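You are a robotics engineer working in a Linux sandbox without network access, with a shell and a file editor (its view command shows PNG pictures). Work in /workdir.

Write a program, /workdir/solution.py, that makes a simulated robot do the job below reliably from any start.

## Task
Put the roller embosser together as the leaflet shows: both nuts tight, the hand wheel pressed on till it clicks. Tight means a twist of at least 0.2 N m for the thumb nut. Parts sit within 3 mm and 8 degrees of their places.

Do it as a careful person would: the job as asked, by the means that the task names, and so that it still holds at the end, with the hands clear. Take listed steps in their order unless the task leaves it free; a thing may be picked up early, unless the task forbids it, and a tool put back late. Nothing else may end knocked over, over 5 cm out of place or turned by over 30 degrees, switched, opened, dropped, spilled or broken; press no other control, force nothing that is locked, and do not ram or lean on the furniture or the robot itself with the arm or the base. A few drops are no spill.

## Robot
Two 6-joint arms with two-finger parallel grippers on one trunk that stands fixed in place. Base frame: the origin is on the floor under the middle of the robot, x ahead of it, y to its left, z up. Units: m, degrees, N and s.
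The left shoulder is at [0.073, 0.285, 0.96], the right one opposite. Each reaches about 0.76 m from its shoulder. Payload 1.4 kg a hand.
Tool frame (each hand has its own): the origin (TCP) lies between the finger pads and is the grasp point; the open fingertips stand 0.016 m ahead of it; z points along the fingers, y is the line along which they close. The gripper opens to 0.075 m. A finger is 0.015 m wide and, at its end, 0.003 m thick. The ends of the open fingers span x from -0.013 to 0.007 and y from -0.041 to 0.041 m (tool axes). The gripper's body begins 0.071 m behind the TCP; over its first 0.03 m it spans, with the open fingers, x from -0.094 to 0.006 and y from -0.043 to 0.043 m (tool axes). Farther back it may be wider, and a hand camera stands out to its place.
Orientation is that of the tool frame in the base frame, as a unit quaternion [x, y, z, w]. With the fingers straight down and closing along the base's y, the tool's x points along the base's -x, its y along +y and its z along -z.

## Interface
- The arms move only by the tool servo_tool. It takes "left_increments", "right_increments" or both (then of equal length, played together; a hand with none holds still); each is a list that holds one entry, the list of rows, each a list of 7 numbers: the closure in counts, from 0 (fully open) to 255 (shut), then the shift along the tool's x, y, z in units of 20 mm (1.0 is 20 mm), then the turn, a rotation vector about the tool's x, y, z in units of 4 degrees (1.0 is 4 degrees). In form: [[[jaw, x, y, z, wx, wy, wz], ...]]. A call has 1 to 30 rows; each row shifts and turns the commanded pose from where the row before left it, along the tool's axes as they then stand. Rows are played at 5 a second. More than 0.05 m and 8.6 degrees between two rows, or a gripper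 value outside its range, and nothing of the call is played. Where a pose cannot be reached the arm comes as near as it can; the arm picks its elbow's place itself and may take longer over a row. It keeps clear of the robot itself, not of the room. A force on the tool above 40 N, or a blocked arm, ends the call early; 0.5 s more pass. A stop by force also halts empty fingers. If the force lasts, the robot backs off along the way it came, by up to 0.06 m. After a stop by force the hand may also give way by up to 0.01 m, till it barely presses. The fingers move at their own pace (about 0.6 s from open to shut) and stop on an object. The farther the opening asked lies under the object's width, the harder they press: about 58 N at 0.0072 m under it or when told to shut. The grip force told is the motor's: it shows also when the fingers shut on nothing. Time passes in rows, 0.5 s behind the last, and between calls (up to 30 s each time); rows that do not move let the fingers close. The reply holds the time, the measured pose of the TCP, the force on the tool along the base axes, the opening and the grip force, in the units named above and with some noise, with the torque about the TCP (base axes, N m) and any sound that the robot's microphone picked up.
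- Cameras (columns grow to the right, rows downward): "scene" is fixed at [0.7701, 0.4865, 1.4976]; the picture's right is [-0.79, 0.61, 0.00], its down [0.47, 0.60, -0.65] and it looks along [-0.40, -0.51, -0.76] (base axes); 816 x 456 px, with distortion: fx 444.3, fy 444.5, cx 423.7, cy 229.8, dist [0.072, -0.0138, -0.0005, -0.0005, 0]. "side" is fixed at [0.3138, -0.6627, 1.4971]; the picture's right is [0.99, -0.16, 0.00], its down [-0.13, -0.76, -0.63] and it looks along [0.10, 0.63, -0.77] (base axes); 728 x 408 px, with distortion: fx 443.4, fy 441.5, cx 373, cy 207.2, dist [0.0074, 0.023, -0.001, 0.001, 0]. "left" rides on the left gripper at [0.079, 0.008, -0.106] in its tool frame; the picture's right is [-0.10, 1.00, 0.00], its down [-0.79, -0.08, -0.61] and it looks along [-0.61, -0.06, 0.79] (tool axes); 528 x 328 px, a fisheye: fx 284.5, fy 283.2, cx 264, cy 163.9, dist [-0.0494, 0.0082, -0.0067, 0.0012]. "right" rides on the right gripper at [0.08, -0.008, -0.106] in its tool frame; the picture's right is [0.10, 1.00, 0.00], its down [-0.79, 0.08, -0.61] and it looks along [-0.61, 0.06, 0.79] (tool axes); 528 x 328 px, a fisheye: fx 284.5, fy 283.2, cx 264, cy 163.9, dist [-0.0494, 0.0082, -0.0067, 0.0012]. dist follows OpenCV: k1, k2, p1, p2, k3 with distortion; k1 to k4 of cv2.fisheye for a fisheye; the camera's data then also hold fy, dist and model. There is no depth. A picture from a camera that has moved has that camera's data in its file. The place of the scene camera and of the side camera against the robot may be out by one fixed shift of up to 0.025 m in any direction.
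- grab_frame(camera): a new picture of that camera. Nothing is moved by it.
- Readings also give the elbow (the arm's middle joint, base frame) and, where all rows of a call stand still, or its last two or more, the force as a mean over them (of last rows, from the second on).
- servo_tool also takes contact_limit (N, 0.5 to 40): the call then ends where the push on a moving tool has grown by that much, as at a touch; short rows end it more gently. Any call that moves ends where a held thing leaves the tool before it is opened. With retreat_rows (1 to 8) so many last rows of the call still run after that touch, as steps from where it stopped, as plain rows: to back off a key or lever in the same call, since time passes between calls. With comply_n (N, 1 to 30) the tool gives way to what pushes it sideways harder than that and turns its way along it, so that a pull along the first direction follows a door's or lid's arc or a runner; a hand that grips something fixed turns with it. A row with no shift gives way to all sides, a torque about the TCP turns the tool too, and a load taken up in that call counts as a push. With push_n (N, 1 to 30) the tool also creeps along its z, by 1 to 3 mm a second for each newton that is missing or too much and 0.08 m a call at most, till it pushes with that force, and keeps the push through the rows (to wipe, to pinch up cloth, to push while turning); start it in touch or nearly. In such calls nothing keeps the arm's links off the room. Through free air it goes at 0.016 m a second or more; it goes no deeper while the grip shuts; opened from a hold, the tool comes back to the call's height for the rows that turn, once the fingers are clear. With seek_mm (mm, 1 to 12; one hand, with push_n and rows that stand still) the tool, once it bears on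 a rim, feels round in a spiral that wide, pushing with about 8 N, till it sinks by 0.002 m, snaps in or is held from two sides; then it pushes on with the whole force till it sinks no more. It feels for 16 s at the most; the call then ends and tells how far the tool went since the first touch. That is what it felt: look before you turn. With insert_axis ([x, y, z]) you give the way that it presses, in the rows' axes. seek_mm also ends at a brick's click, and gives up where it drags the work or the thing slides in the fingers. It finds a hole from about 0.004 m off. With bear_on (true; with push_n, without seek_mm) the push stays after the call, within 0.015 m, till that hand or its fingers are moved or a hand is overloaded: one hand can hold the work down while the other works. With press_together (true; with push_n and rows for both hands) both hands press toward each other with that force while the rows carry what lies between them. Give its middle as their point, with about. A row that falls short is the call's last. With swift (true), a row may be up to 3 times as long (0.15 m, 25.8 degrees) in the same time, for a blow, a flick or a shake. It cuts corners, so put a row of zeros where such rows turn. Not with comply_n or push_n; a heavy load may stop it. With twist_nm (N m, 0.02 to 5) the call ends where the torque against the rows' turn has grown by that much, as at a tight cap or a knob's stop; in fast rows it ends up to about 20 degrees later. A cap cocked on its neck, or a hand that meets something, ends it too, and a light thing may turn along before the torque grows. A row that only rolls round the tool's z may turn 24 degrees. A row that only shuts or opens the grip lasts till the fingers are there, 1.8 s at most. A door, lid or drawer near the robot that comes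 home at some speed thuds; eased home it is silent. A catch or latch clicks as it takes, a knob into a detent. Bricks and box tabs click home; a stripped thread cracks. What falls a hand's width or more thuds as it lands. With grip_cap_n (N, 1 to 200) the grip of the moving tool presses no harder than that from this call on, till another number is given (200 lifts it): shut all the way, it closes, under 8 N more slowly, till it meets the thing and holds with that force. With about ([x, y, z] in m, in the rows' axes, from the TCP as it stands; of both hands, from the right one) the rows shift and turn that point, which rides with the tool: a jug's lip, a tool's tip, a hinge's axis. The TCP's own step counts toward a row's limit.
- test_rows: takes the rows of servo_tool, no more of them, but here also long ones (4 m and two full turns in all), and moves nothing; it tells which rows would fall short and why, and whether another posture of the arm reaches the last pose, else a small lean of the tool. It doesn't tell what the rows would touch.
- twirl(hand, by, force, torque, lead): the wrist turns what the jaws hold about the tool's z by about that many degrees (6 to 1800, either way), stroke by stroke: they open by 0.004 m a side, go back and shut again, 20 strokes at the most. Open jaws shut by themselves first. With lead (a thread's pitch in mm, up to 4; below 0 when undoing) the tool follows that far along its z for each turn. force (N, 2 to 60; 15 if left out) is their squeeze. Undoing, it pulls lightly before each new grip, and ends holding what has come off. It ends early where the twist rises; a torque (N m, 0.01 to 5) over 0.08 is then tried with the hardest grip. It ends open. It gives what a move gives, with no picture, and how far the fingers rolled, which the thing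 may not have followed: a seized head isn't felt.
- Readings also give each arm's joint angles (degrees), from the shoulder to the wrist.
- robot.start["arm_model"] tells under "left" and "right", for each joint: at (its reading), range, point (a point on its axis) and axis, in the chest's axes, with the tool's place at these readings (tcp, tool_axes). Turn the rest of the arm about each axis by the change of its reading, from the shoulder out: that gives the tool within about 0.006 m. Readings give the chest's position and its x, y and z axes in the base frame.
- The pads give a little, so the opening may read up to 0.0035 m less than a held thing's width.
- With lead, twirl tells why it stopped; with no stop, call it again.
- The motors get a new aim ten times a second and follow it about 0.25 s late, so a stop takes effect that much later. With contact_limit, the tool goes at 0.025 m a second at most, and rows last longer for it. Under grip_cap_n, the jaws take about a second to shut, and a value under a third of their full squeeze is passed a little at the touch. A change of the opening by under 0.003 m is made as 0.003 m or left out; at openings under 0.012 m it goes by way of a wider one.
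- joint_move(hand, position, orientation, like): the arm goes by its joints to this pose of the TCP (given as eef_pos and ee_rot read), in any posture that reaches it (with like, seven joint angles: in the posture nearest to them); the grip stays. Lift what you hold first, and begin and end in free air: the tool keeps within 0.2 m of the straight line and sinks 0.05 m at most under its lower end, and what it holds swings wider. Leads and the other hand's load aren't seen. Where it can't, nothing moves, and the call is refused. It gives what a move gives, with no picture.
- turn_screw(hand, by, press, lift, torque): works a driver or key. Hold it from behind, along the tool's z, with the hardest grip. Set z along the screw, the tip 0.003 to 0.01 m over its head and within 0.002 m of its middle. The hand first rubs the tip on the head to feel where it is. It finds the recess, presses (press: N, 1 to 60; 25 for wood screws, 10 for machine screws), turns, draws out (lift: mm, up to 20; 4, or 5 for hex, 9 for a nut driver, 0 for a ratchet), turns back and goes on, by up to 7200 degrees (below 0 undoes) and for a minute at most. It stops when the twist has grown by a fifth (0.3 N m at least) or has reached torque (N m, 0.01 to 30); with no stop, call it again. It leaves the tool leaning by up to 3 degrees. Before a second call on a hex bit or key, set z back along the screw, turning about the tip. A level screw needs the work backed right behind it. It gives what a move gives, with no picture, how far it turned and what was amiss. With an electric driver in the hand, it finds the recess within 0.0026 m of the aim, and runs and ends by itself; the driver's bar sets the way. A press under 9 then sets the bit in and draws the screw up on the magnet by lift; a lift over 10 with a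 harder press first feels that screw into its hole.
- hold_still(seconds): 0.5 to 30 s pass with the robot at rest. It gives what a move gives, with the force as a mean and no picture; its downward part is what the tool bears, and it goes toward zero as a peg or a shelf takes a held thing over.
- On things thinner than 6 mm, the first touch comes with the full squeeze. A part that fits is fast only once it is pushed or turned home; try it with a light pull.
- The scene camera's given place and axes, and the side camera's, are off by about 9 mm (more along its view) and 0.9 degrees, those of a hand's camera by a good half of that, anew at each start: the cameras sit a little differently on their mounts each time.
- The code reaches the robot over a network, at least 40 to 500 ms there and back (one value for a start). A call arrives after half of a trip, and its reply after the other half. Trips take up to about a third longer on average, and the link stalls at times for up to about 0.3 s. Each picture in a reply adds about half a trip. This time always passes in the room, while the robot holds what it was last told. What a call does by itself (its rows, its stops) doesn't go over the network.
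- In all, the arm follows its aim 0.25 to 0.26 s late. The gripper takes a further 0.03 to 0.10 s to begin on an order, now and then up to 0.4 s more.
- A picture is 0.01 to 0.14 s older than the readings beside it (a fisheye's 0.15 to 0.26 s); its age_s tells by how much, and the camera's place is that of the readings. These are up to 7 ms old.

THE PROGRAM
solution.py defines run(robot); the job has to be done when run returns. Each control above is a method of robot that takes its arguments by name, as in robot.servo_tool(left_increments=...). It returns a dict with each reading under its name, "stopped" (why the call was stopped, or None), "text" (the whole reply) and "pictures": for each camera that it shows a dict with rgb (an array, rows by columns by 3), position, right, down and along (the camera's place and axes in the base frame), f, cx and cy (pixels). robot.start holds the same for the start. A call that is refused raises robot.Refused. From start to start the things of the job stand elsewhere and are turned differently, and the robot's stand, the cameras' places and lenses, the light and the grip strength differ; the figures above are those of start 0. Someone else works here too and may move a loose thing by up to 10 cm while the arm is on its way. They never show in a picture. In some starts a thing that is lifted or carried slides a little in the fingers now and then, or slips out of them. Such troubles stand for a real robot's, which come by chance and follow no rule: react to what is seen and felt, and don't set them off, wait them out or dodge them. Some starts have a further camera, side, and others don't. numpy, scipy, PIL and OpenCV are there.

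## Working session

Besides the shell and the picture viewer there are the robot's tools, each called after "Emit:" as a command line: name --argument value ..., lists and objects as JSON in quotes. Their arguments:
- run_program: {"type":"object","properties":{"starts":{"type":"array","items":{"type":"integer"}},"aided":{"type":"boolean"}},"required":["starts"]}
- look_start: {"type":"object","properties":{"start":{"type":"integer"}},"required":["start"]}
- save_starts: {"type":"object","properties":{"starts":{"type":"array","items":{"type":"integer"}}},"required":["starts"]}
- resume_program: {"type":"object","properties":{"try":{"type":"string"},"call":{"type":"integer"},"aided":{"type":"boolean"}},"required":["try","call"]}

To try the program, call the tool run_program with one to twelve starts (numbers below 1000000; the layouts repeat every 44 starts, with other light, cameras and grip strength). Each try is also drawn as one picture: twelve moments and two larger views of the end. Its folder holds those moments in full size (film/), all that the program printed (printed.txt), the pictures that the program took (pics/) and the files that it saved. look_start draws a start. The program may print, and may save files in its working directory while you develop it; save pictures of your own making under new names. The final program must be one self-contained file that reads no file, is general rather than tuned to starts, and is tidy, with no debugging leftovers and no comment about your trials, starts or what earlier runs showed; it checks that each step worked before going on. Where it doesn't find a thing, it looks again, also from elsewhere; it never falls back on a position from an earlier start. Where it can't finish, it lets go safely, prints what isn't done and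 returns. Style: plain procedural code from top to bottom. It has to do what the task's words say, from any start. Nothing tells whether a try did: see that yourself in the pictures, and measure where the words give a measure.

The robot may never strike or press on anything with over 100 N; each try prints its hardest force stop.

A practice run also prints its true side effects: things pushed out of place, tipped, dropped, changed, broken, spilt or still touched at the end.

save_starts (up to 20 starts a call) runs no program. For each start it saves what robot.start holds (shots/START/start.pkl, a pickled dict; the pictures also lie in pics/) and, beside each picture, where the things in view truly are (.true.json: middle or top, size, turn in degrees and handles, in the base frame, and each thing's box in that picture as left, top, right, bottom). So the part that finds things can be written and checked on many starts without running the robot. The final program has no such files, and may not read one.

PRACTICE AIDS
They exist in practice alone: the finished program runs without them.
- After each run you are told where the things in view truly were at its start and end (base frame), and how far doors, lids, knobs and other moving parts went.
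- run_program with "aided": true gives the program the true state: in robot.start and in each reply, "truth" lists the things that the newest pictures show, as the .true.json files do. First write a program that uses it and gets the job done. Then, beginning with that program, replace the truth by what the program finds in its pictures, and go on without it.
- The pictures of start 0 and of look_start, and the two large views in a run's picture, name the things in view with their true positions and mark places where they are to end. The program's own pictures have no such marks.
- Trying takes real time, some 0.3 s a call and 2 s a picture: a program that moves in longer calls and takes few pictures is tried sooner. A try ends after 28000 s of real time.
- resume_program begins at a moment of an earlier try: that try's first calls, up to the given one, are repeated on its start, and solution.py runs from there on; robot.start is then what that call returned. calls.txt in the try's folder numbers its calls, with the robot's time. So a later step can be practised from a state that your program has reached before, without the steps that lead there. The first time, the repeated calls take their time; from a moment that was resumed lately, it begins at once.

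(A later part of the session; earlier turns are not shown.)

```bash
cd /workdir; ls; wc -l src/*.py; cat tools/ev.sh; cat tools/summ.sh; tools/ev.sh 041_start722 'SEAT 12' 120 220
```

```text
pics
runs
scratch
shots
solution.py
src
start0
tools
   189 src/a_geom.py
   102 src/b_track.py
    93 src/c_arm.py
   106 src/d_parts.py
   188 src/e_fit.py
    94 src/f_find.py
   303 src/g_detect.py
   204 src/h_robot.py
   213 src/j_survey.py
   326 src/k_plan.py
   231 src/l_handle.py
   159 src/m_frame.py
   168 src/m_seat.py
    69 src/n_check.py
    93 src/n_nuts.py
    46 src/o_wheel.py
   111 src/p_build.py
  2695 total
#!/bin/bash
# ev.sh DIR FROM_PATTERN [N]
grep -v '   r[0-9]' runs/$1/log.txt | grep -v ' lag \|stops so far\|SAVED' | awk "/$2/,0" | head -${3:-60} | cut -c1-${4:-165}
#!/bin/bash
# one-line events of a run's logs
for d in runs/$1_start*; do echo "== $d $(grep END $d/log.txt)"; grep -E "DROPPED|FORGET|MAKE ROOM|PLAN.*None|SEARCH|FAILED|SLIP|NOT SIT|STOPPED|take False|hover False|put_in False|home False|SCREWED|PRESSED|SET DOWN|Traceback|NOTE|HEARD|missing \['" $d/log.txt | grep -v "torque grew\|twist\|turn has grown" | cut -c1-${2:-130}; done
[484] ==== SEAT 12 thumb nut t=682
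[484] PLAN nut t=682 cpu 0.4 right cost 24 moves 1 rise 0.0 open 40 w 26 skew 0
[487] hover True 0.82 [ 0.42  0.6   0.58 -0.   -0.    0.48] match 0.81 beyond [-0.22 -2.72 -0.39 -0.22  0.08 -0.14]
[491] take True w 23.2 [-0.14  0.   -0.84  0.   -0.24  0.  ]
[493] look F0.67 [-1.65  1.46  0.13] P0.79/205 slip [-0.15 -0.1  -0.44  0.17 -0.05  0.06] at [ 0.9   0.02 25.94  0.12  0.01  0.62] true [(array([ 1.4,  0.5, 24. ]), 180)]
[499]   enter 10.4 -> 7.7
[499]   slide_down 6.4 -> 7.7
[499]   home True [ 0.11 -0.07  7.68]
[501] put_in True
[503] look F0.54 [ 0.28 -1.89  0.32]
[503] CHECK true [(array([0. , 0.2, 0. ]), 180)]
[503]   fit False 0.17 c0.53 [-0.04  0.07  5.98  0.03 -0.02  0.  ]
[503]   fit True 0.37 c0.71 [-0.05 -0.01 10.62  0.02  0.02  0.  ]
[505] look F0.50 [ 1.46 -1.64 -0.32]
[505] CHECK true [(array([0. , 0.2, 0. ]), 180)]
[505]   fit False 0.14 c0.52 [ 0.03 -0.2   6.02 -0.03 -0.01 -0.  ]
[505]   fit True 0.21 c0.65 [ 0.14  0.2  10.25 -0.2   0.14 -0.  ]
[507] look F0.56 [-0.78 -0.56  0.03]
[507] CHECK true [(array([0. , 0.2, 0. ]), 180)]
[507]   fit False 0.11 c0.55 [-0.14 -0.1   7.18  0.11 -0.05  0.  ]
[507]   fit True 0.23 c0.66 [ 0.11 -0.35 10.37 -0.05  0.08 -0.  ]
[507] DOES NOT SIT
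[507] PLAN nut t=711 cpu 0.3 left cost 10 moves 1 rise 0.0 open 40 w 26 skew 0
[510] look F0.63 [ 0.21  1.17 -0.1 ]
[516] take False w 40.0 False
[518] look F0.51 [0.09 0.92 0.05]
[518] CHECK true [(array([0. , 0.2, 0. ]), 180)]
[518]   fit False 0.06 c0.62 [ 0.05 -0.09  6.   -0.   -0.   -0.  ]
[518]   fit True 0.27 c0.68 [-0.18 -0.09 10.67  0.06 -0.07 -0.  ]
[520] look F0.45 [-0.07  0.05  0.03]
[520] CHECK true [(array([0. , 0.2, 0. ]), 180)]
[520]   fit False 0.09 c0.60 [-0.16 -0.12  7.37  0.07  0.03 -0.  ]
[520]   fit True 0.28 c0.69 [-0.3  -0.11 10.64 -0.15  0.04  0.  ]
[522] look F0.46 [0.4  0.01 0.  ]
[522] CHECK true [(array([0. , 0.2, 0. ]), 180)]
[522]   fit False 0.11 c0.62 [-0.26 -0.12  7.68  0.15 -0.08  0.  ]
[522]   fit True 0.27 c0.68 [-0.17  0.09 10.59 -0.07  0.16  0.  ]
[522] DOES NOT SIT
[522] PLAN nut t=731 cpu 0.3 left cost 11 moves 1 rise 0.0 open 40 w 26 skew 0
[524] look F0.58 [0.08 0.2  0.12]
[530] take False w 40.0 False
[532] look F0.47 [-0.4  -0.04 -0.1 ]
[532] CHECK true [(array([0. , 0.2, 0. ]), 180)]
[532]   fit False 0.10 c0.56 [-0.05 -0.05  7.36  0.03  0.01  0.  ]
[532]   fit True 0.27 c0.67 [-0.28  0.05 10.61 -0.04  0.09 -0.  ]
[534] look F0.45 [0.56 0.07 0.06]
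[534] CHECK true [(array([0. , 0.2, 0. ]), 180)]
[534]   fit False 0.12 c0.61 [-0.21 -0.25  7.57  0.12 -0.05  0.  ]
[534]   fit True 0.26 c0.66 [-0.12  0.11 10.53 -0.17  0.19 -0.  ]
[536] look F0.36 [-0.02  0.52 -0.22]
[536] CHECK true [(array([0. , 0.2, 0. ]), 180)]
[536]   fit False 0.10 c0.60 [-0.26 -0.23  7.62  0.23  0.    0.  ]
[536]   fit True 0.21 c0.68 [-0.33  0.22 10.65 -0.37  0.25 -0.  ]
[536] DOES NOT SIT
[536] PLAN nut t=747 cpu 0.2 left cost 11 moves 1 rise 0.0 open 40 w 26 skew 0
[538] look F0.58 [ 0.06 -0.39  0.24]
[544] take False w 40.0 False
[546] look F0.62 [-0.83 -0.7  -0.1 ]
[546] CHECK true [(array([0. , 0.2, 0. ]), 180)]
[546]   fit False 0.11 c0.71 [-0.3   0.    7.53  0.01  0.01 -0.  ]
[546]   fit True 0.29 c0.74 [-0.07 -0.08 10.57  0.06 -0.07 -0.  ]
[548] look F0.48 [-0.3  -0.38 -0.03]
[548] CHECK true [(array([0. , 0.2, 0. ]), 180)]
[548]   fit False 0.10 c0.69 [-0.37 -0.28  7.69  0.01 -0.08 -0.  ]
[548]   fit True 0.27 c0.71 [-0.19 -0.32 10.42  0.1   0.03 -0.  ]
[550] look F0.44 [0.42 0.53 0.01]
[550] CHECK true [(array([0. , 0.2, 0. ]), 180)]
[550]   fit False 0.09 c0.63 [-0.2   0.13  7.56  0.06 -0.03  0.  ]
[550]   fit True 0.27 c0.68 [-0.18  0.11 10.65  0.1   0.15 -0.  ]
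[550] DOES NOT SIT
[550] PLAN nut t=766 cpu 0.3 left cost 13 moves 1 rise 0.0 open 40 w 26 skew 0
[552] look F0.49 [0.61 0.22 0.18]
[558] take False w 40.0 False
[560] look F0.46 [ 0.25 -0.03 -0.07]
[560] CHECK true [(array([0. , 0.2, 0. ]), 180)]
[560]   fit False 0.07 c0.51 [-0.09 -0.01  5.99  0.01 -0.01  0.  ]
[560]   fit True 0.24 c0.62 [-0.12 -0.06 10.57  0.04 -0.04  0.  ]
[562] look F0.46 [-0.03  1.05  0.07]
[562] CHECK true [(array([0. , 0.2, 0. ]), 180)]
[562]   fit False 0.10 c0.61 [-0.11 -0.16  7.53  0.12  0.01  0.  ]
[562]   fit True 0.26 c0.67 [-0.43 -0.07 10.51 -0.34  0.06  0.  ]
[564] look F0.50 [-0.63 -0.51 -0.01]
[564] CHECK true [(array([0. , 0.2, 0. ]), 180)]
[564]   fit False 0.06 c0.58 [ 0.12 -0.22  7.42 -0.02  0.01 -0.  ]
[564]   fit True 0.23 c0.68 [-0.12 -0.27 10.66 -0.02  0.02 -0.  ]
[564] DOES NOT SIT
[564] PLAN nut t=782 cpu 0.2 left cost 13 moves 1 rise 0.0 open 40 w 26 skew 0
[566] look F0.59 [ 0.13 -1.13 -0.22]
[573] take False w 40.0 False
[575] look F0.58 [-0.22  0.21 -0.03]
[575] CHECK true [(array([0. , 0.2, 0. ]), 180)]
[575]   fit False 0.10 c0.67 [-0.23 -0.    7.43 -0.03 -0.02 -0.  ]
[575]   fit True 0.28 c0.72 [-0.06 -0.12 10.52  0.01 -0.03 -0.  ]
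[577] look F0.61 [-0.89 -1.04 -0.07]
[577] CHECK true [(array([0. , 0.2, 0. ]), 180)]
[577]   fit False 0.13 c0.71 [-0.43 -0.09  7.53 -0.04 -0.07  0.  ]
[577]   fit True 0.22 c0.72 [-0.15 -0.17 10.46  0.03  0.04 -0.  ]
[579] look F0.52 [0.08 0.2  0.01]
[579] CHECK true [(array([0. , 0.2, 0. ]), 180)]
[579]   fit False 0.11 c0.70 [-0.36 -0.11  7.65 -0.04 -0.12  0.  ]
[579]   fit True 0.23 c0.71 [-0.16 -0.1  10.61  0.08 -0.02 -0.  ]
[579] DOES NOT SIT
[579] PLAN nut t=799 cpu 0.3 left cost 15 moves 1 rise 0.0 open 40 w 26 skew 0
[581] look F0.48 [1.42 1.33 0.37]
[587] take False w 40.0 False
[589] look F0.32 [-0.09  0.42 -0.45]
[589] CHECK true [(array([0.5, 1. , 0. ]), 180)]
[589]   fit False 0.09 c0.59 [ 0.05 -0.16  7.44  0.07  0.04 -0.  ]
[589]   fit True 0.18 c0.67 [ 0.02  0.4  10.23 -0.09 -0.03 -0.  ]
[591] look F0.46 [0.61 0.52 0.53]
[591] CHECK true [(array([0.5, 1. , 0. ]), 180)]
[591]   fit False 0.10 c0.60 [ 0.13 -0.28  7.57  0.03 -0.06 -0.  ]
[591]   fit True 0.18 c0.65 [ 0.2   0.07 10.41  0.   -0.1   0.  ]
[593] look F0.45 [-0.36  0.33 -0.09]
[593] CHECK true [(array([0.5, 1. , 0. ]), 180)]
[593]   fit False 0.11 c0.61 [-0.18 -0.21  7.57  0.12 -0.04 -0.  ]
[593]   fit True 0.21 c0.67 [-0.06  0.08 10.37  0.02 -0.    0.  ]
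[593] DOES NOT SIT
[593] PLAN nut t=817 cpu 0.2 left cost 15 moves 1 rise 0.0 open 40 w 26 skew 0
[595] look F0.64 [-0.86 -1.69 -0.18]
```

```bash
cd /workdir; cat src/a_geom.py src/b_track.py src/c_arm.py
```

```text
import cv2
import numpy as np
from scipy.optimize import least_squares
from scipy.spatial import ConvexHull
from scipy.spatial.transform import Rotation

MM = 0.001
BEVEL = 0.8 * MM
X, Y, Z = np.eye(3)


# ---------------------------------------------------------------- poses (4 x 4 matrices)

def pose(rotation=None, position=(0, 0, 0)):
    result = np.eye(4)
    if rotation is not None:
        result[:3, :3] = rotation
    result[:3, 3] = position
    return result


def shift(x=0.0, y=0.0, z=0.0):
    return pose(None, (x, y, z))


def spin(rotation_vector):
    return cv2.Rodrigues(np.asarray(rotation_vector, float))[0]


def turn(axis, degrees):
    return pose(spin(np.asarray(axis) * np.radians(degrees)))


def spin_of(rotation):
    return Rotation.from_matrix(rotation[:3, :3]).as_rotvec()


def inverse(a):
    return pose(a[:3, :3].T, -a[:3, :3].T @ a[:3, 3])


def apply(a, points):
    return np.asarray(points) @ a[:3, :3].T + a[:3, 3]


def unit(vectors):
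    return vectors / np.maximum(np.linalg.norm(vectors, axis=-1, keepdims=True), 1e-12)


def nudged(a, step, pivot=None):
    """Pose a, shifted by step[:3] and turned by step[3:] about the pivot (its own origin by default)."""
    pivot = a[:3, 3] if pivot is None else pivot
    rotation = spin(step[3:6])
    return pose(rotation @ a[:3, :3], pivot + rotation @ (a[:3, 3] - pivot) + step[:3])


def gap(a, b, pivot=None):
    """The step that takes pose a to pose b, as nudged takes it."""
    pivot = a[:3, 3] if pivot is None else pivot
    change = b @ inverse(a)
    return np.r_[apply(change, pivot) - pivot, spin_of(change)]


def apart(a, b):
    """Distance (m) and angle (degrees) between two poses."""
    step = gap(a, b)
    return np.linalg.norm(step[:3]), np.degrees(np.linalg.norm(step[3:]))


def angle_between(u, v):
    return np.degrees(np.arccos(np.clip(unit(u) @ unit(v), -1, 1)))


def heading(vector):
    return np.degrees(np.arctan2(vector[1], vector[0]))


def skew(v):
    return np.array([[0, -v[2], v[1]], [v[2], 0, -v[0]], [-v[1], v[0], 0.0]])


# ---------------------------------------------------------------- shapes made of boxes and rods

def hull_planes(corners):
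    return np.unique(ConvexHull(corners).equations.round(7), axis=0)


def distance_to(pieces, points):
    """How far (at least) each point is from the nearest of the convex pieces; below 0 inside one."""
    return np.min([(points @ planes[:, :3].T + planes[:, 3]).max(-1) for planes in pieces], axis=0)


def blocked(pieces, points, eye, margin=-0.12 * MM, spared=0.0):
    """Which points have a convex piece, grown by the margin, between them and the eye and not just next to them."""
    found = np.zeros(len(points), bool)
    least = spared / np.linalg.norm(points - eye, axis=1)
    for planes in pieces:
        start = planes[:, :3] @ points.T + (planes[:, 3:] - margin)
        slope = (planes[:, :3] @ eye + planes[:, 3] - margin)[:, None] - start
        slope[np.abs(slope) < 1e-12] = 1e-12
        where = -start / slope
        found |= np.maximum(np.where(slope < 0, where, 0).max(0), least) < np.where(slope > 0, where, 1).min(0)
    return found


def circle(axis, centre, radius, count):
    """Points on a circle round a coordinate axis, and their tangents."""
    u, v = np.eye(3)[(axis + 1) % 3], np.eye(3)[(axis + 2) % 3]
    angles = (np.arange(count)[:, None] + 0.5) * 2 * np.pi / count
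    return centre + radius * (np.cos(angles) * u + np.sin(angles) * v), np.cos(angles) * v - np.sin(angles) * u


def spaced(low, high, step):
    count = max(1, int(round((high - low) / step)))
    return low + (np.arange(count) + 0.5) * (high - low) / count


def make_shape(boxes=(), rods=(), holes=(), step=1.0):
    """Boxes (x0, x1, y0, y1, z0, z1), rods (axis, start, length, radius), holes (axis, centre, radius), in mm."""
    boxes = [np.sort(np.reshape(box, (3, 2)) * MM, axis=1) for box in boxes]
    rods = [(axis, np.array(start) * MM, length * MM, radius * MM) for axis, start, length, radius in rods]
    step *= MM
    corners = [np.stack(np.meshgrid(*box), -1).reshape(-1, 3) for box in boxes]
    corners += [np.vstack([circle(axis, start + end * np.eye(3)[axis], radius, 16 + int(radius / MM))[0] for end in (0, length)])
                for axis, start, length, radius in rods]
    pieces = [hull_planes(c) for c in corners]
    points, tangents, asides, skin, normals = [], [], [], [], []
    for box in boxes:
        for axis in range(3):
            u, v = (axis + 1) % 3, (axis + 2) % 3
            for a in box[u]:
                for b in box[v]:
                    line = np.zeros((len(spaced(*box[axis], step)), 3))
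                    line[:, axis], line[:, u], line[:, v] = spaced(*box[axis], step), a, b
                    points.append(line)
                    tangents.append(np.eye(3)[[axis] * len(line)])
                    asides.append(np.eye(3)[[u] * len(line)])
            for side, outward in zip(box[axis], (-1, 1)):
                grid = np.stack(np.meshgrid(spaced(*box[u], 2 * step), spaced(*box[v], 2 * step)), -1).reshape(-1, 2)
                face = np.full((len(grid), 3), side)
                face[:, [u, v]] = grid
                skin.append(face)
                normals.append(outward * np.eye(3)[[axis] * len(face)])
    for axis, start, length, radius in rods:
        along = np.eye(3)[axis]
        for end, outward in ((0, -1), (length, 1)):
            ring, tangent = circle(axis, start + end * along, radius, max(12, int(6.3 * radius / step)))
            points.append(ring)
            tangents.append(tangent)
            asides.append(np.tile(along, (len(ring), 1)))
            for share in (0.5, 0.8):
                skin.append(circle(axis, start + end * along, share * radius, max(6, int(2 * radius / step)))[0])
                normals.append(np.tile(outward * along, (len(skin[-1]), 1)))
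        for place in spaced(0, length, 2 * step):
            ring, tangent = circle(axis, start + place * along, radius, max(8, int(3 * radius / step)))
            skin.append(ring)
            normals.append(np.cross(tangent, along))
    points, tangents, asides = np.vstack(points), np.vstack(tangents), np.vstack(asides)
    across = np.cross(tangents, asides)
    quarters = np.array([a * asides + b * across for a in (-1, 1) for b in (-1, 1)])
    filled = np.array([distance_to(pieces, points + 0.25 * MM * quarter) < 0 for quarter in quarters])
    outward = -(quarters * filled[:, :, None]).sum(0) * (filled.sum(0) == 1)[:, None]
    points, tangents, outward = [values[filled.sum(0) % 2 == 1] for values in (points, tangents, outward)]
    for axis, centre, radius in holes:
        ring, tangent = circle(axis, np.array(centre) * MM, radius * MM, 20)
        points, tangents, outward = np.vstack([points, ring]), np.vstack([tangents, tangent]), np.vstack([outward, 0 * ring])
    skin, normals = np.vstack(skin), np.vstack(normals)
    bare = distance_to(pieces, skin + 0.3 * MM * normals) > 0
    return {"pieces": pieces, "points": points, "tangents": tangents, "outward": outward, "rods": rods, "step": step,
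            "corners": np.vstack(corners), "radius": np.linalg.norm(np.vstack(corners), axis=1).max(), "skin": skin[bare], "normals": normals[bare]}


def outline(shape, eye):
    """Points and tangents on those edges of a shape that are seen from the eye (all in the shape's frame)."""
    points, tangents = [shape["points"]], [shape["tangents"]]
    for axis, start, length, radius in shape["rods"]:
        along = np.eye(3)[axis]
        toward = (eye - start) * (1 - along)
        sine = min(radius / max(np.linalg.norm(toward), 1e-9), 1.0)
        for side in (-1, 1):
            offset = radius * (sine * unit(toward) + side * np.sqrt(1 - sine ** 2) * np.cross(along, unit(toward)))
            points.append(start + offset + spaced(0, length, shape["step"])[:, None] * along)
            tangents.append(np.tile(along, (len(points[-1]), 1)))
    points, tangents = np.vstack(points), np.vstack(tangents)
    seen = ~blocked(shape["pieces"], points, eye)
    sideways = unit(np.cross(shape["tangents"], eye - shape["points"]))
    reach = (sideways * shape["outward"]).sum(1, keepdims=True)
    points[:len(reach)] -= BEVEL * sideways * np.sign(reach) * np.maximum(np.abs(reach) - 1, 0.29 * np.abs(reach))
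    return points[seen], tangents[seen]


# ---------------------------------------------------------------- pictures

def project(lens, points, with_slope=False):
    """Pixels of points given in the frame of a fisheye camera, and optionally d(pixel) / d(point)."""
    x, y, z = points[:, 0], points[:, 1], points[:, 2]
    radius = np.maximum(np.hypot(x, y), 1e-9)
    angle = np.minimum(np.arctan2(radius, z), 1.35)
    k = lens["dist"]
    a2 = angle ** 2
    scale = angle * (1 + a2 * (k[0] + a2 * (k[1] + a2 * (k[2] + a2 * k[3])))) / radius
    focal = np.array([lens["f"], lens["fy"]])
    pixels = points[:, :2] * scale[:, None] * focal + [lens["cx"], lens["cy"]]
    if not with_slope:
        return pixels
    growth = (1 + a2 * (3 * k[0] + a2 * (5 * k[1] + a2 * (7 * k[2] + a2 * 9 * k[3])))) / (radius ** 2 + z ** 2)
    outward = points[:, :2] / radius[:, None]
    slope = np.zeros((len(points), 2, 3))
    slope[:, :, :2] = scale[:, None, None] * np.eye(2) + (growth * z - scale)[:, None, None] * outward[:, :, None] * outward[:, None, :]
    slope[:, :, 2] = -(growth * radius)[:, None] * outward
    return pixels, slope * focal[:, None]


def sight_lines(lens, pixels):
    """Unit directions, in the camera's frame, of the given pixels."""
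    flat = (np.reshape(pixels, (-1, 2)) - [lens["cx"], lens["cy"]]) / [lens["f"], lens["fy"]]
    bent = np.maximum(np.linalg.norm(flat, axis=1), 1e-9)
    angles = np.linspace(0, 1.35, 300)
    table = angles * np.polyval(np.r_[lens["dist"][3::-1], 1], angles ** 2)
    angle = np.interp(bent, table, angles)
    return np.c_[flat * (np.sin(angle) / bent)[:, None], np.cos(angle)]


def sample(image, pixels):
    """The image's values at an array of (column, row) places."""
    flat = np.reshape(pixels, (-1, 2)).astype(np.float32)
    padded = np.resize(flat, ((len(flat) // 1024 + 1) * 1024, 2)).reshape(-1, 1024, 2)
    values = cv2.remap(image, padded, None, cv2.INTER_LINEAR, borderMode=cv2.BORDER_REPLICATE)
    return values.reshape((-1,) + image.shape[2:])[:len(flat)].reshape(pixels.shape[:-1] + image.shape[2:])


def in_picture(view, pixels, border=3):
    rows, columns = view["rgb"].shape[:2]
    return (pixels > border).all(-1) & (pixels < [columns - 1 - border, rows - 1 - border]).all(-1)


def edge_images(rgb):
    """A picture's colour gradients, and the gain that brings their grain to the size 1."""
    light = rgb.astype(np.float32) / 255
    smooth = cv2.GaussianBlur(light ** 1.35, (0, 0), 0.7)
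    gradients = np.dstack([cv2.Scharr(smooth, -1, 1, 0), cv2.Scharr(smooth, -1, 0, 1)])
    gain = (cv2.GaussianBlur(light.max(2), (0, 0), 1.5) + 0.05) ** -0.85
    grain = max(np.median((np.linalg.norm(gradients, axis=2) * gain)[light.max(2) >= min(0.15, light.max())]), 0.2)
    return {"gradients": (gradients * 2000).astype(np.int16), "gain": gain / grain / 2000, "lines": None}


def given_pose(picture):
    axes = np.array([picture["right"], picture["down"], picture["along"]]).T
    return pose(Rotation.from_matrix(axes).as_matrix(), picture["position"])


def line_field(view, blur):
    """For each pixel, the doubled direction of the edge there, as long as the edge is clear (0 to 1)."""
    if view["lines"] is None:
        scaled = view["gradients"] * view["gain"][:, :, None]
        dx, dy = scaled[:, :, :3], scaled[:, :, 3:]
        xx, yy, xy = (dx * dx).sum(2), (dy * dy).sum(2), (dx * dy).sum(2)
        view["lines"] = np.dstack([xx - yy, 2 * xy]) / (xx + yy + 12)[:, :, None]
    return cv2.GaussianBlur(view["lines"], (0, 0), blur)


def drawn_edges(view, in_camera, points, tangents, step):
    """Edge points as a view shows them: places in the camera's frame, pixels, normals and lengths in pixels."""
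    points, tangents = apply(in_camera, points), tangents @ in_camera[:3, :3].T
    pixels, slope = project(view["lens"], points, True)
    along = np.einsum("nij,nj->ni", slope, tangents)
    length = np.linalg.norm(along, axis=1)
    keep = in_picture(view, pixels) & (length * np.linalg.norm(points, axis=1) > 0.15 * view["lens"]["f"]) & (points[:, 2] > 0.01)
    normals = unit(along[keep][:, ::-1] * [1, -1])
    return {"points": points[keep], "pixels": pixels[keep], "normals": normals, "length": np.minimum(length[keep] * step, 4.0),
            "drift": slope[keep], "slope": np.einsum("ni,nij->nj", normals, slope[keep])}


def match_edges(view, edges, reach):
    """For each edge point, how far along its normal the picture's edge lies (pixels), and how sure that is."""
    offsets = np.arange(-reach - 1, reach + 1.01, 0.5)
    normals = edges["normals"][:, None, :]
    places = edges["pixels"][:, None, :] + offsets[:, None] * normals
    aside = 0.6 * normals[..., ::-1] * [1, -1]
    gradients = sample(view["gradients"], places + aside) / np.float32(2) + sample(view["gradients"], places - aside) / np.float32(2)
    dx, dy = gradients[..., :3], gradients[..., 3:]
    nx, ny = normals[..., :1].astype(np.float32), normals[..., 1:].astype(np.float32)
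    across, along = np.linalg.norm(dx * nx + dy * ny, axis=2), np.linalg.norm(dx * ny - dy * nx, axis=2)
    left, middle, right = across[:, :-2], across[:, 1:-1], across[:, 2:]
    strength = middle * sample(view["gain"], places[:, 1:-1])
    peak = (middle >= left) & (middle > right) & (middle > 1.8 * along[:, 1:-1]) & (strength > 1.3)
    sure = peak * strength ** 2 / (strength ** 2 + 16)
    best = np.argmax(sure * np.exp(-0.5 * (offsets[1:-1] / (0.6 * reach)) ** 2), axis=1)
    pick = np.arange(len(best)), best
    bend = np.minimum(left[pick] - 2 * middle[pick] + right[pick], -1e-6)
    return offsets[1:-1][best] + np.clip(0.25 * (left[pick] - right[pick]) / bend, -0.3, 0.3), sure[pick]


# ---------------------------------------------------------------- the arms' kinematics

DOWN = np.diag([-1.0, 1.0, -1.0])
SHOULDER_OUT, UPPER_ARM, WRIST = 0.020, 0.264, 0.074
FOREARM, FOREARM_KINK = np.hypot(0.245, 0.060), np.arctan2(0.060, 0.245)
HAND = np.array([0.044, 0.0, 0.1663])
# Joints: swing, shoulder, elbow, wrist pitch, wrist yaw, roll.
JOINT_LOW = np.radians([-110, -40, 36, -84, -80, -114])
JOINT_HIGH = np.radians([110, 110, 168, 84, 80, 114])
# An arm's error: offsets of the six joints, sag of shoulder, elbow and wrist, shift and tilt of its base.
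USUAL_ERROR = np.r_[np.zeros(6), np.radians([0.5, 0, 1.2]), np.zeros(3), np.radians([0, -0.8])]
ERROR_SPREAD = np.r_[np.radians([0.6, 0.7, 0.8, 3.5, 2, 3, 0.5, 1.2, 0.8]), 0.03, 0.01, 0.01, np.radians([0.3, 0.5])]


def tool_at(arm, joints):
    """Tool poses for joint angles (one set or an array of sets)."""
    swing, shoulder, elbow, pitch, yaw, roll = np.moveaxis(np.asarray(joints, float), -1, 0)
    fore, link = shoulder + elbow - FOREARM_KINK, shoulder + elbow + pitch
    out = SHOULDER_OUT + UPPER_ARM * np.sin(shoulder) + FOREARM * np.sin(fore) + WRIST * np.sin(link)
    up = UPPER_ARM * np.cos(shoulder) + FOREARM * np.cos(fore) + WRIST * np.cos(link)
    rotation = (Rotation.from_euler("ZYX", np.stack([swing, link - np.pi, yaw], -1))
                * Rotation.from_rotvec(-roll[..., None] * Z)).as_matrix() @ DOWN
    tools = np.zeros(np.shape(swing) + (4, 4))
    tools[..., :3, :3], tools[..., 3, 3] = rotation, 1
    tools[..., :3, 3] = arm["shoulder"] + np.stack([out * np.cos(swing), out * np.sin(swing), up], -1) + rotation @ HAND
    return tools


def joints_at(arm, tools):
    """Joint angles for tool poses; for a pose beyond the reach the elbow's angle goes on falling."""
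    rotation = tools[..., :3, :3] @ DOWN
    x, y, up = np.moveaxis(tools[..., :3, 3] - tools[..., :3, :3] @ HAND - arm["shoulder"], -1, 0)
    swing = np.arctan2(y, x)
    cosine, sine = np.cos(swing)[..., None], np.sin(swing)[..., None]
    ahead = cosine * rotation[..., 0, :] + sine * rotation[..., 1, :]
    aside = cosine * rotation[..., 1, :] - sine * rotation[..., 0, :]
    link = np.pi + np.arctan2(ahead[..., 2], rotation[..., 2, 2])
    out, up = np.hypot(x, y) - SHOULDER_OUT - WRIST * np.sin(link), up - WRIST * np.cos(link)
    stretch = (out ** 2 + up ** 2 - UPPER_ARM ** 2 - FOREARM ** 2) / (2 * UPPER_ARM * FOREARM)
    bend = np.arccos(np.clip(stretch, -1, 1))
    shoulder = np.arctan2(out, up) - np.arctan2(FOREARM * np.sin(bend), UPPER_ARM + FOREARM * np.cos(bend))
    elbow = bend + FOREARM_KINK
    return np.stack([swing, shoulder, elbow - 3 * np.maximum(stretch - 1, 0), link - shoulder - elbow,
                     -np.arcsin(np.clip(aside[..., 2], -1, 1)), -np.arctan2(aside[..., 0], aside[..., 1])], -1)


def joint_errors(error, joints):
    """What the readings of the joints miss: a fixed offset each, and sag under the arm's weight."""
    upper, fore, link = np.moveaxis(np.sin(np.cumsum(joints[..., 1:4], -1) - [0, FOREARM_KINK, 0]), -1, 0)
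    sag = np.stack([upper + 0.6 * fore + 0.4 * link - 0.9, fore + 0.6 * link - 0.9, link - 0.3], -1) * error[6:9]
    return error[:6] + sag @ np.eye(6)[1:4]


def base_error(arm, error):
    return nudged(np.eye(4), np.r_[error[9:14], 0], arm["shoulder"])


def true_tool(arm, read, error=None):
    """Where the tool is when it reads so."""
    error = arm["error"] if error is None else error
    joints = joints_at(arm, read)
    return base_error(arm, error) @ tool_at(arm, joints + joint_errors(error, joints))


def read_joints(arm, tools):
    """The joint readings at which the tool truly has these poses."""
    joints = joints_at(arm, inverse(base_error(arm, arm["error"])) @ tools)
    return joints - joint_errors(arm["error"], joints - arm["error"][:6])


def joint_room(arm, tools):
    """How far (degrees) the joint nearest to its end is from it, both as read and in truth."""
    both = np.stack([read_joints(arm, tools), joints_at(arm, tools)])
    return np.degrees(np.minimum(both - JOINT_LOW, JOINT_HIGH - both).min((0, -1)))


def tip_error(arm, error):
    read = tool_at(arm, np.radians([-120 * arm["shoulder"][1] / 3, 25, 90, 60, 0, 0]))
    return (true_tool(arm, read, error) - read)[:3, 3]


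def usual_error(arm, wrist_offsets=(0, 0, 0)):
    error = USUAL_ERROR + np.r_[0, 0, 0, wrist_offsets, np.zeros(8)]
    error[9:12] = -tip_error(arm, error)
    return error


def first_error_weights(arm):
    """The errors are small, and they nearly cancel at the fingertips in the middle of the work space."""
    slopes = np.transpose([tip_error(arm, step) for step in np.eye(14) * 1e-4]) * 1e4
    return np.diag(ERROR_SPREAD ** -2.0) + slopes.T @ slopes / (4 * MM) ** 2
```

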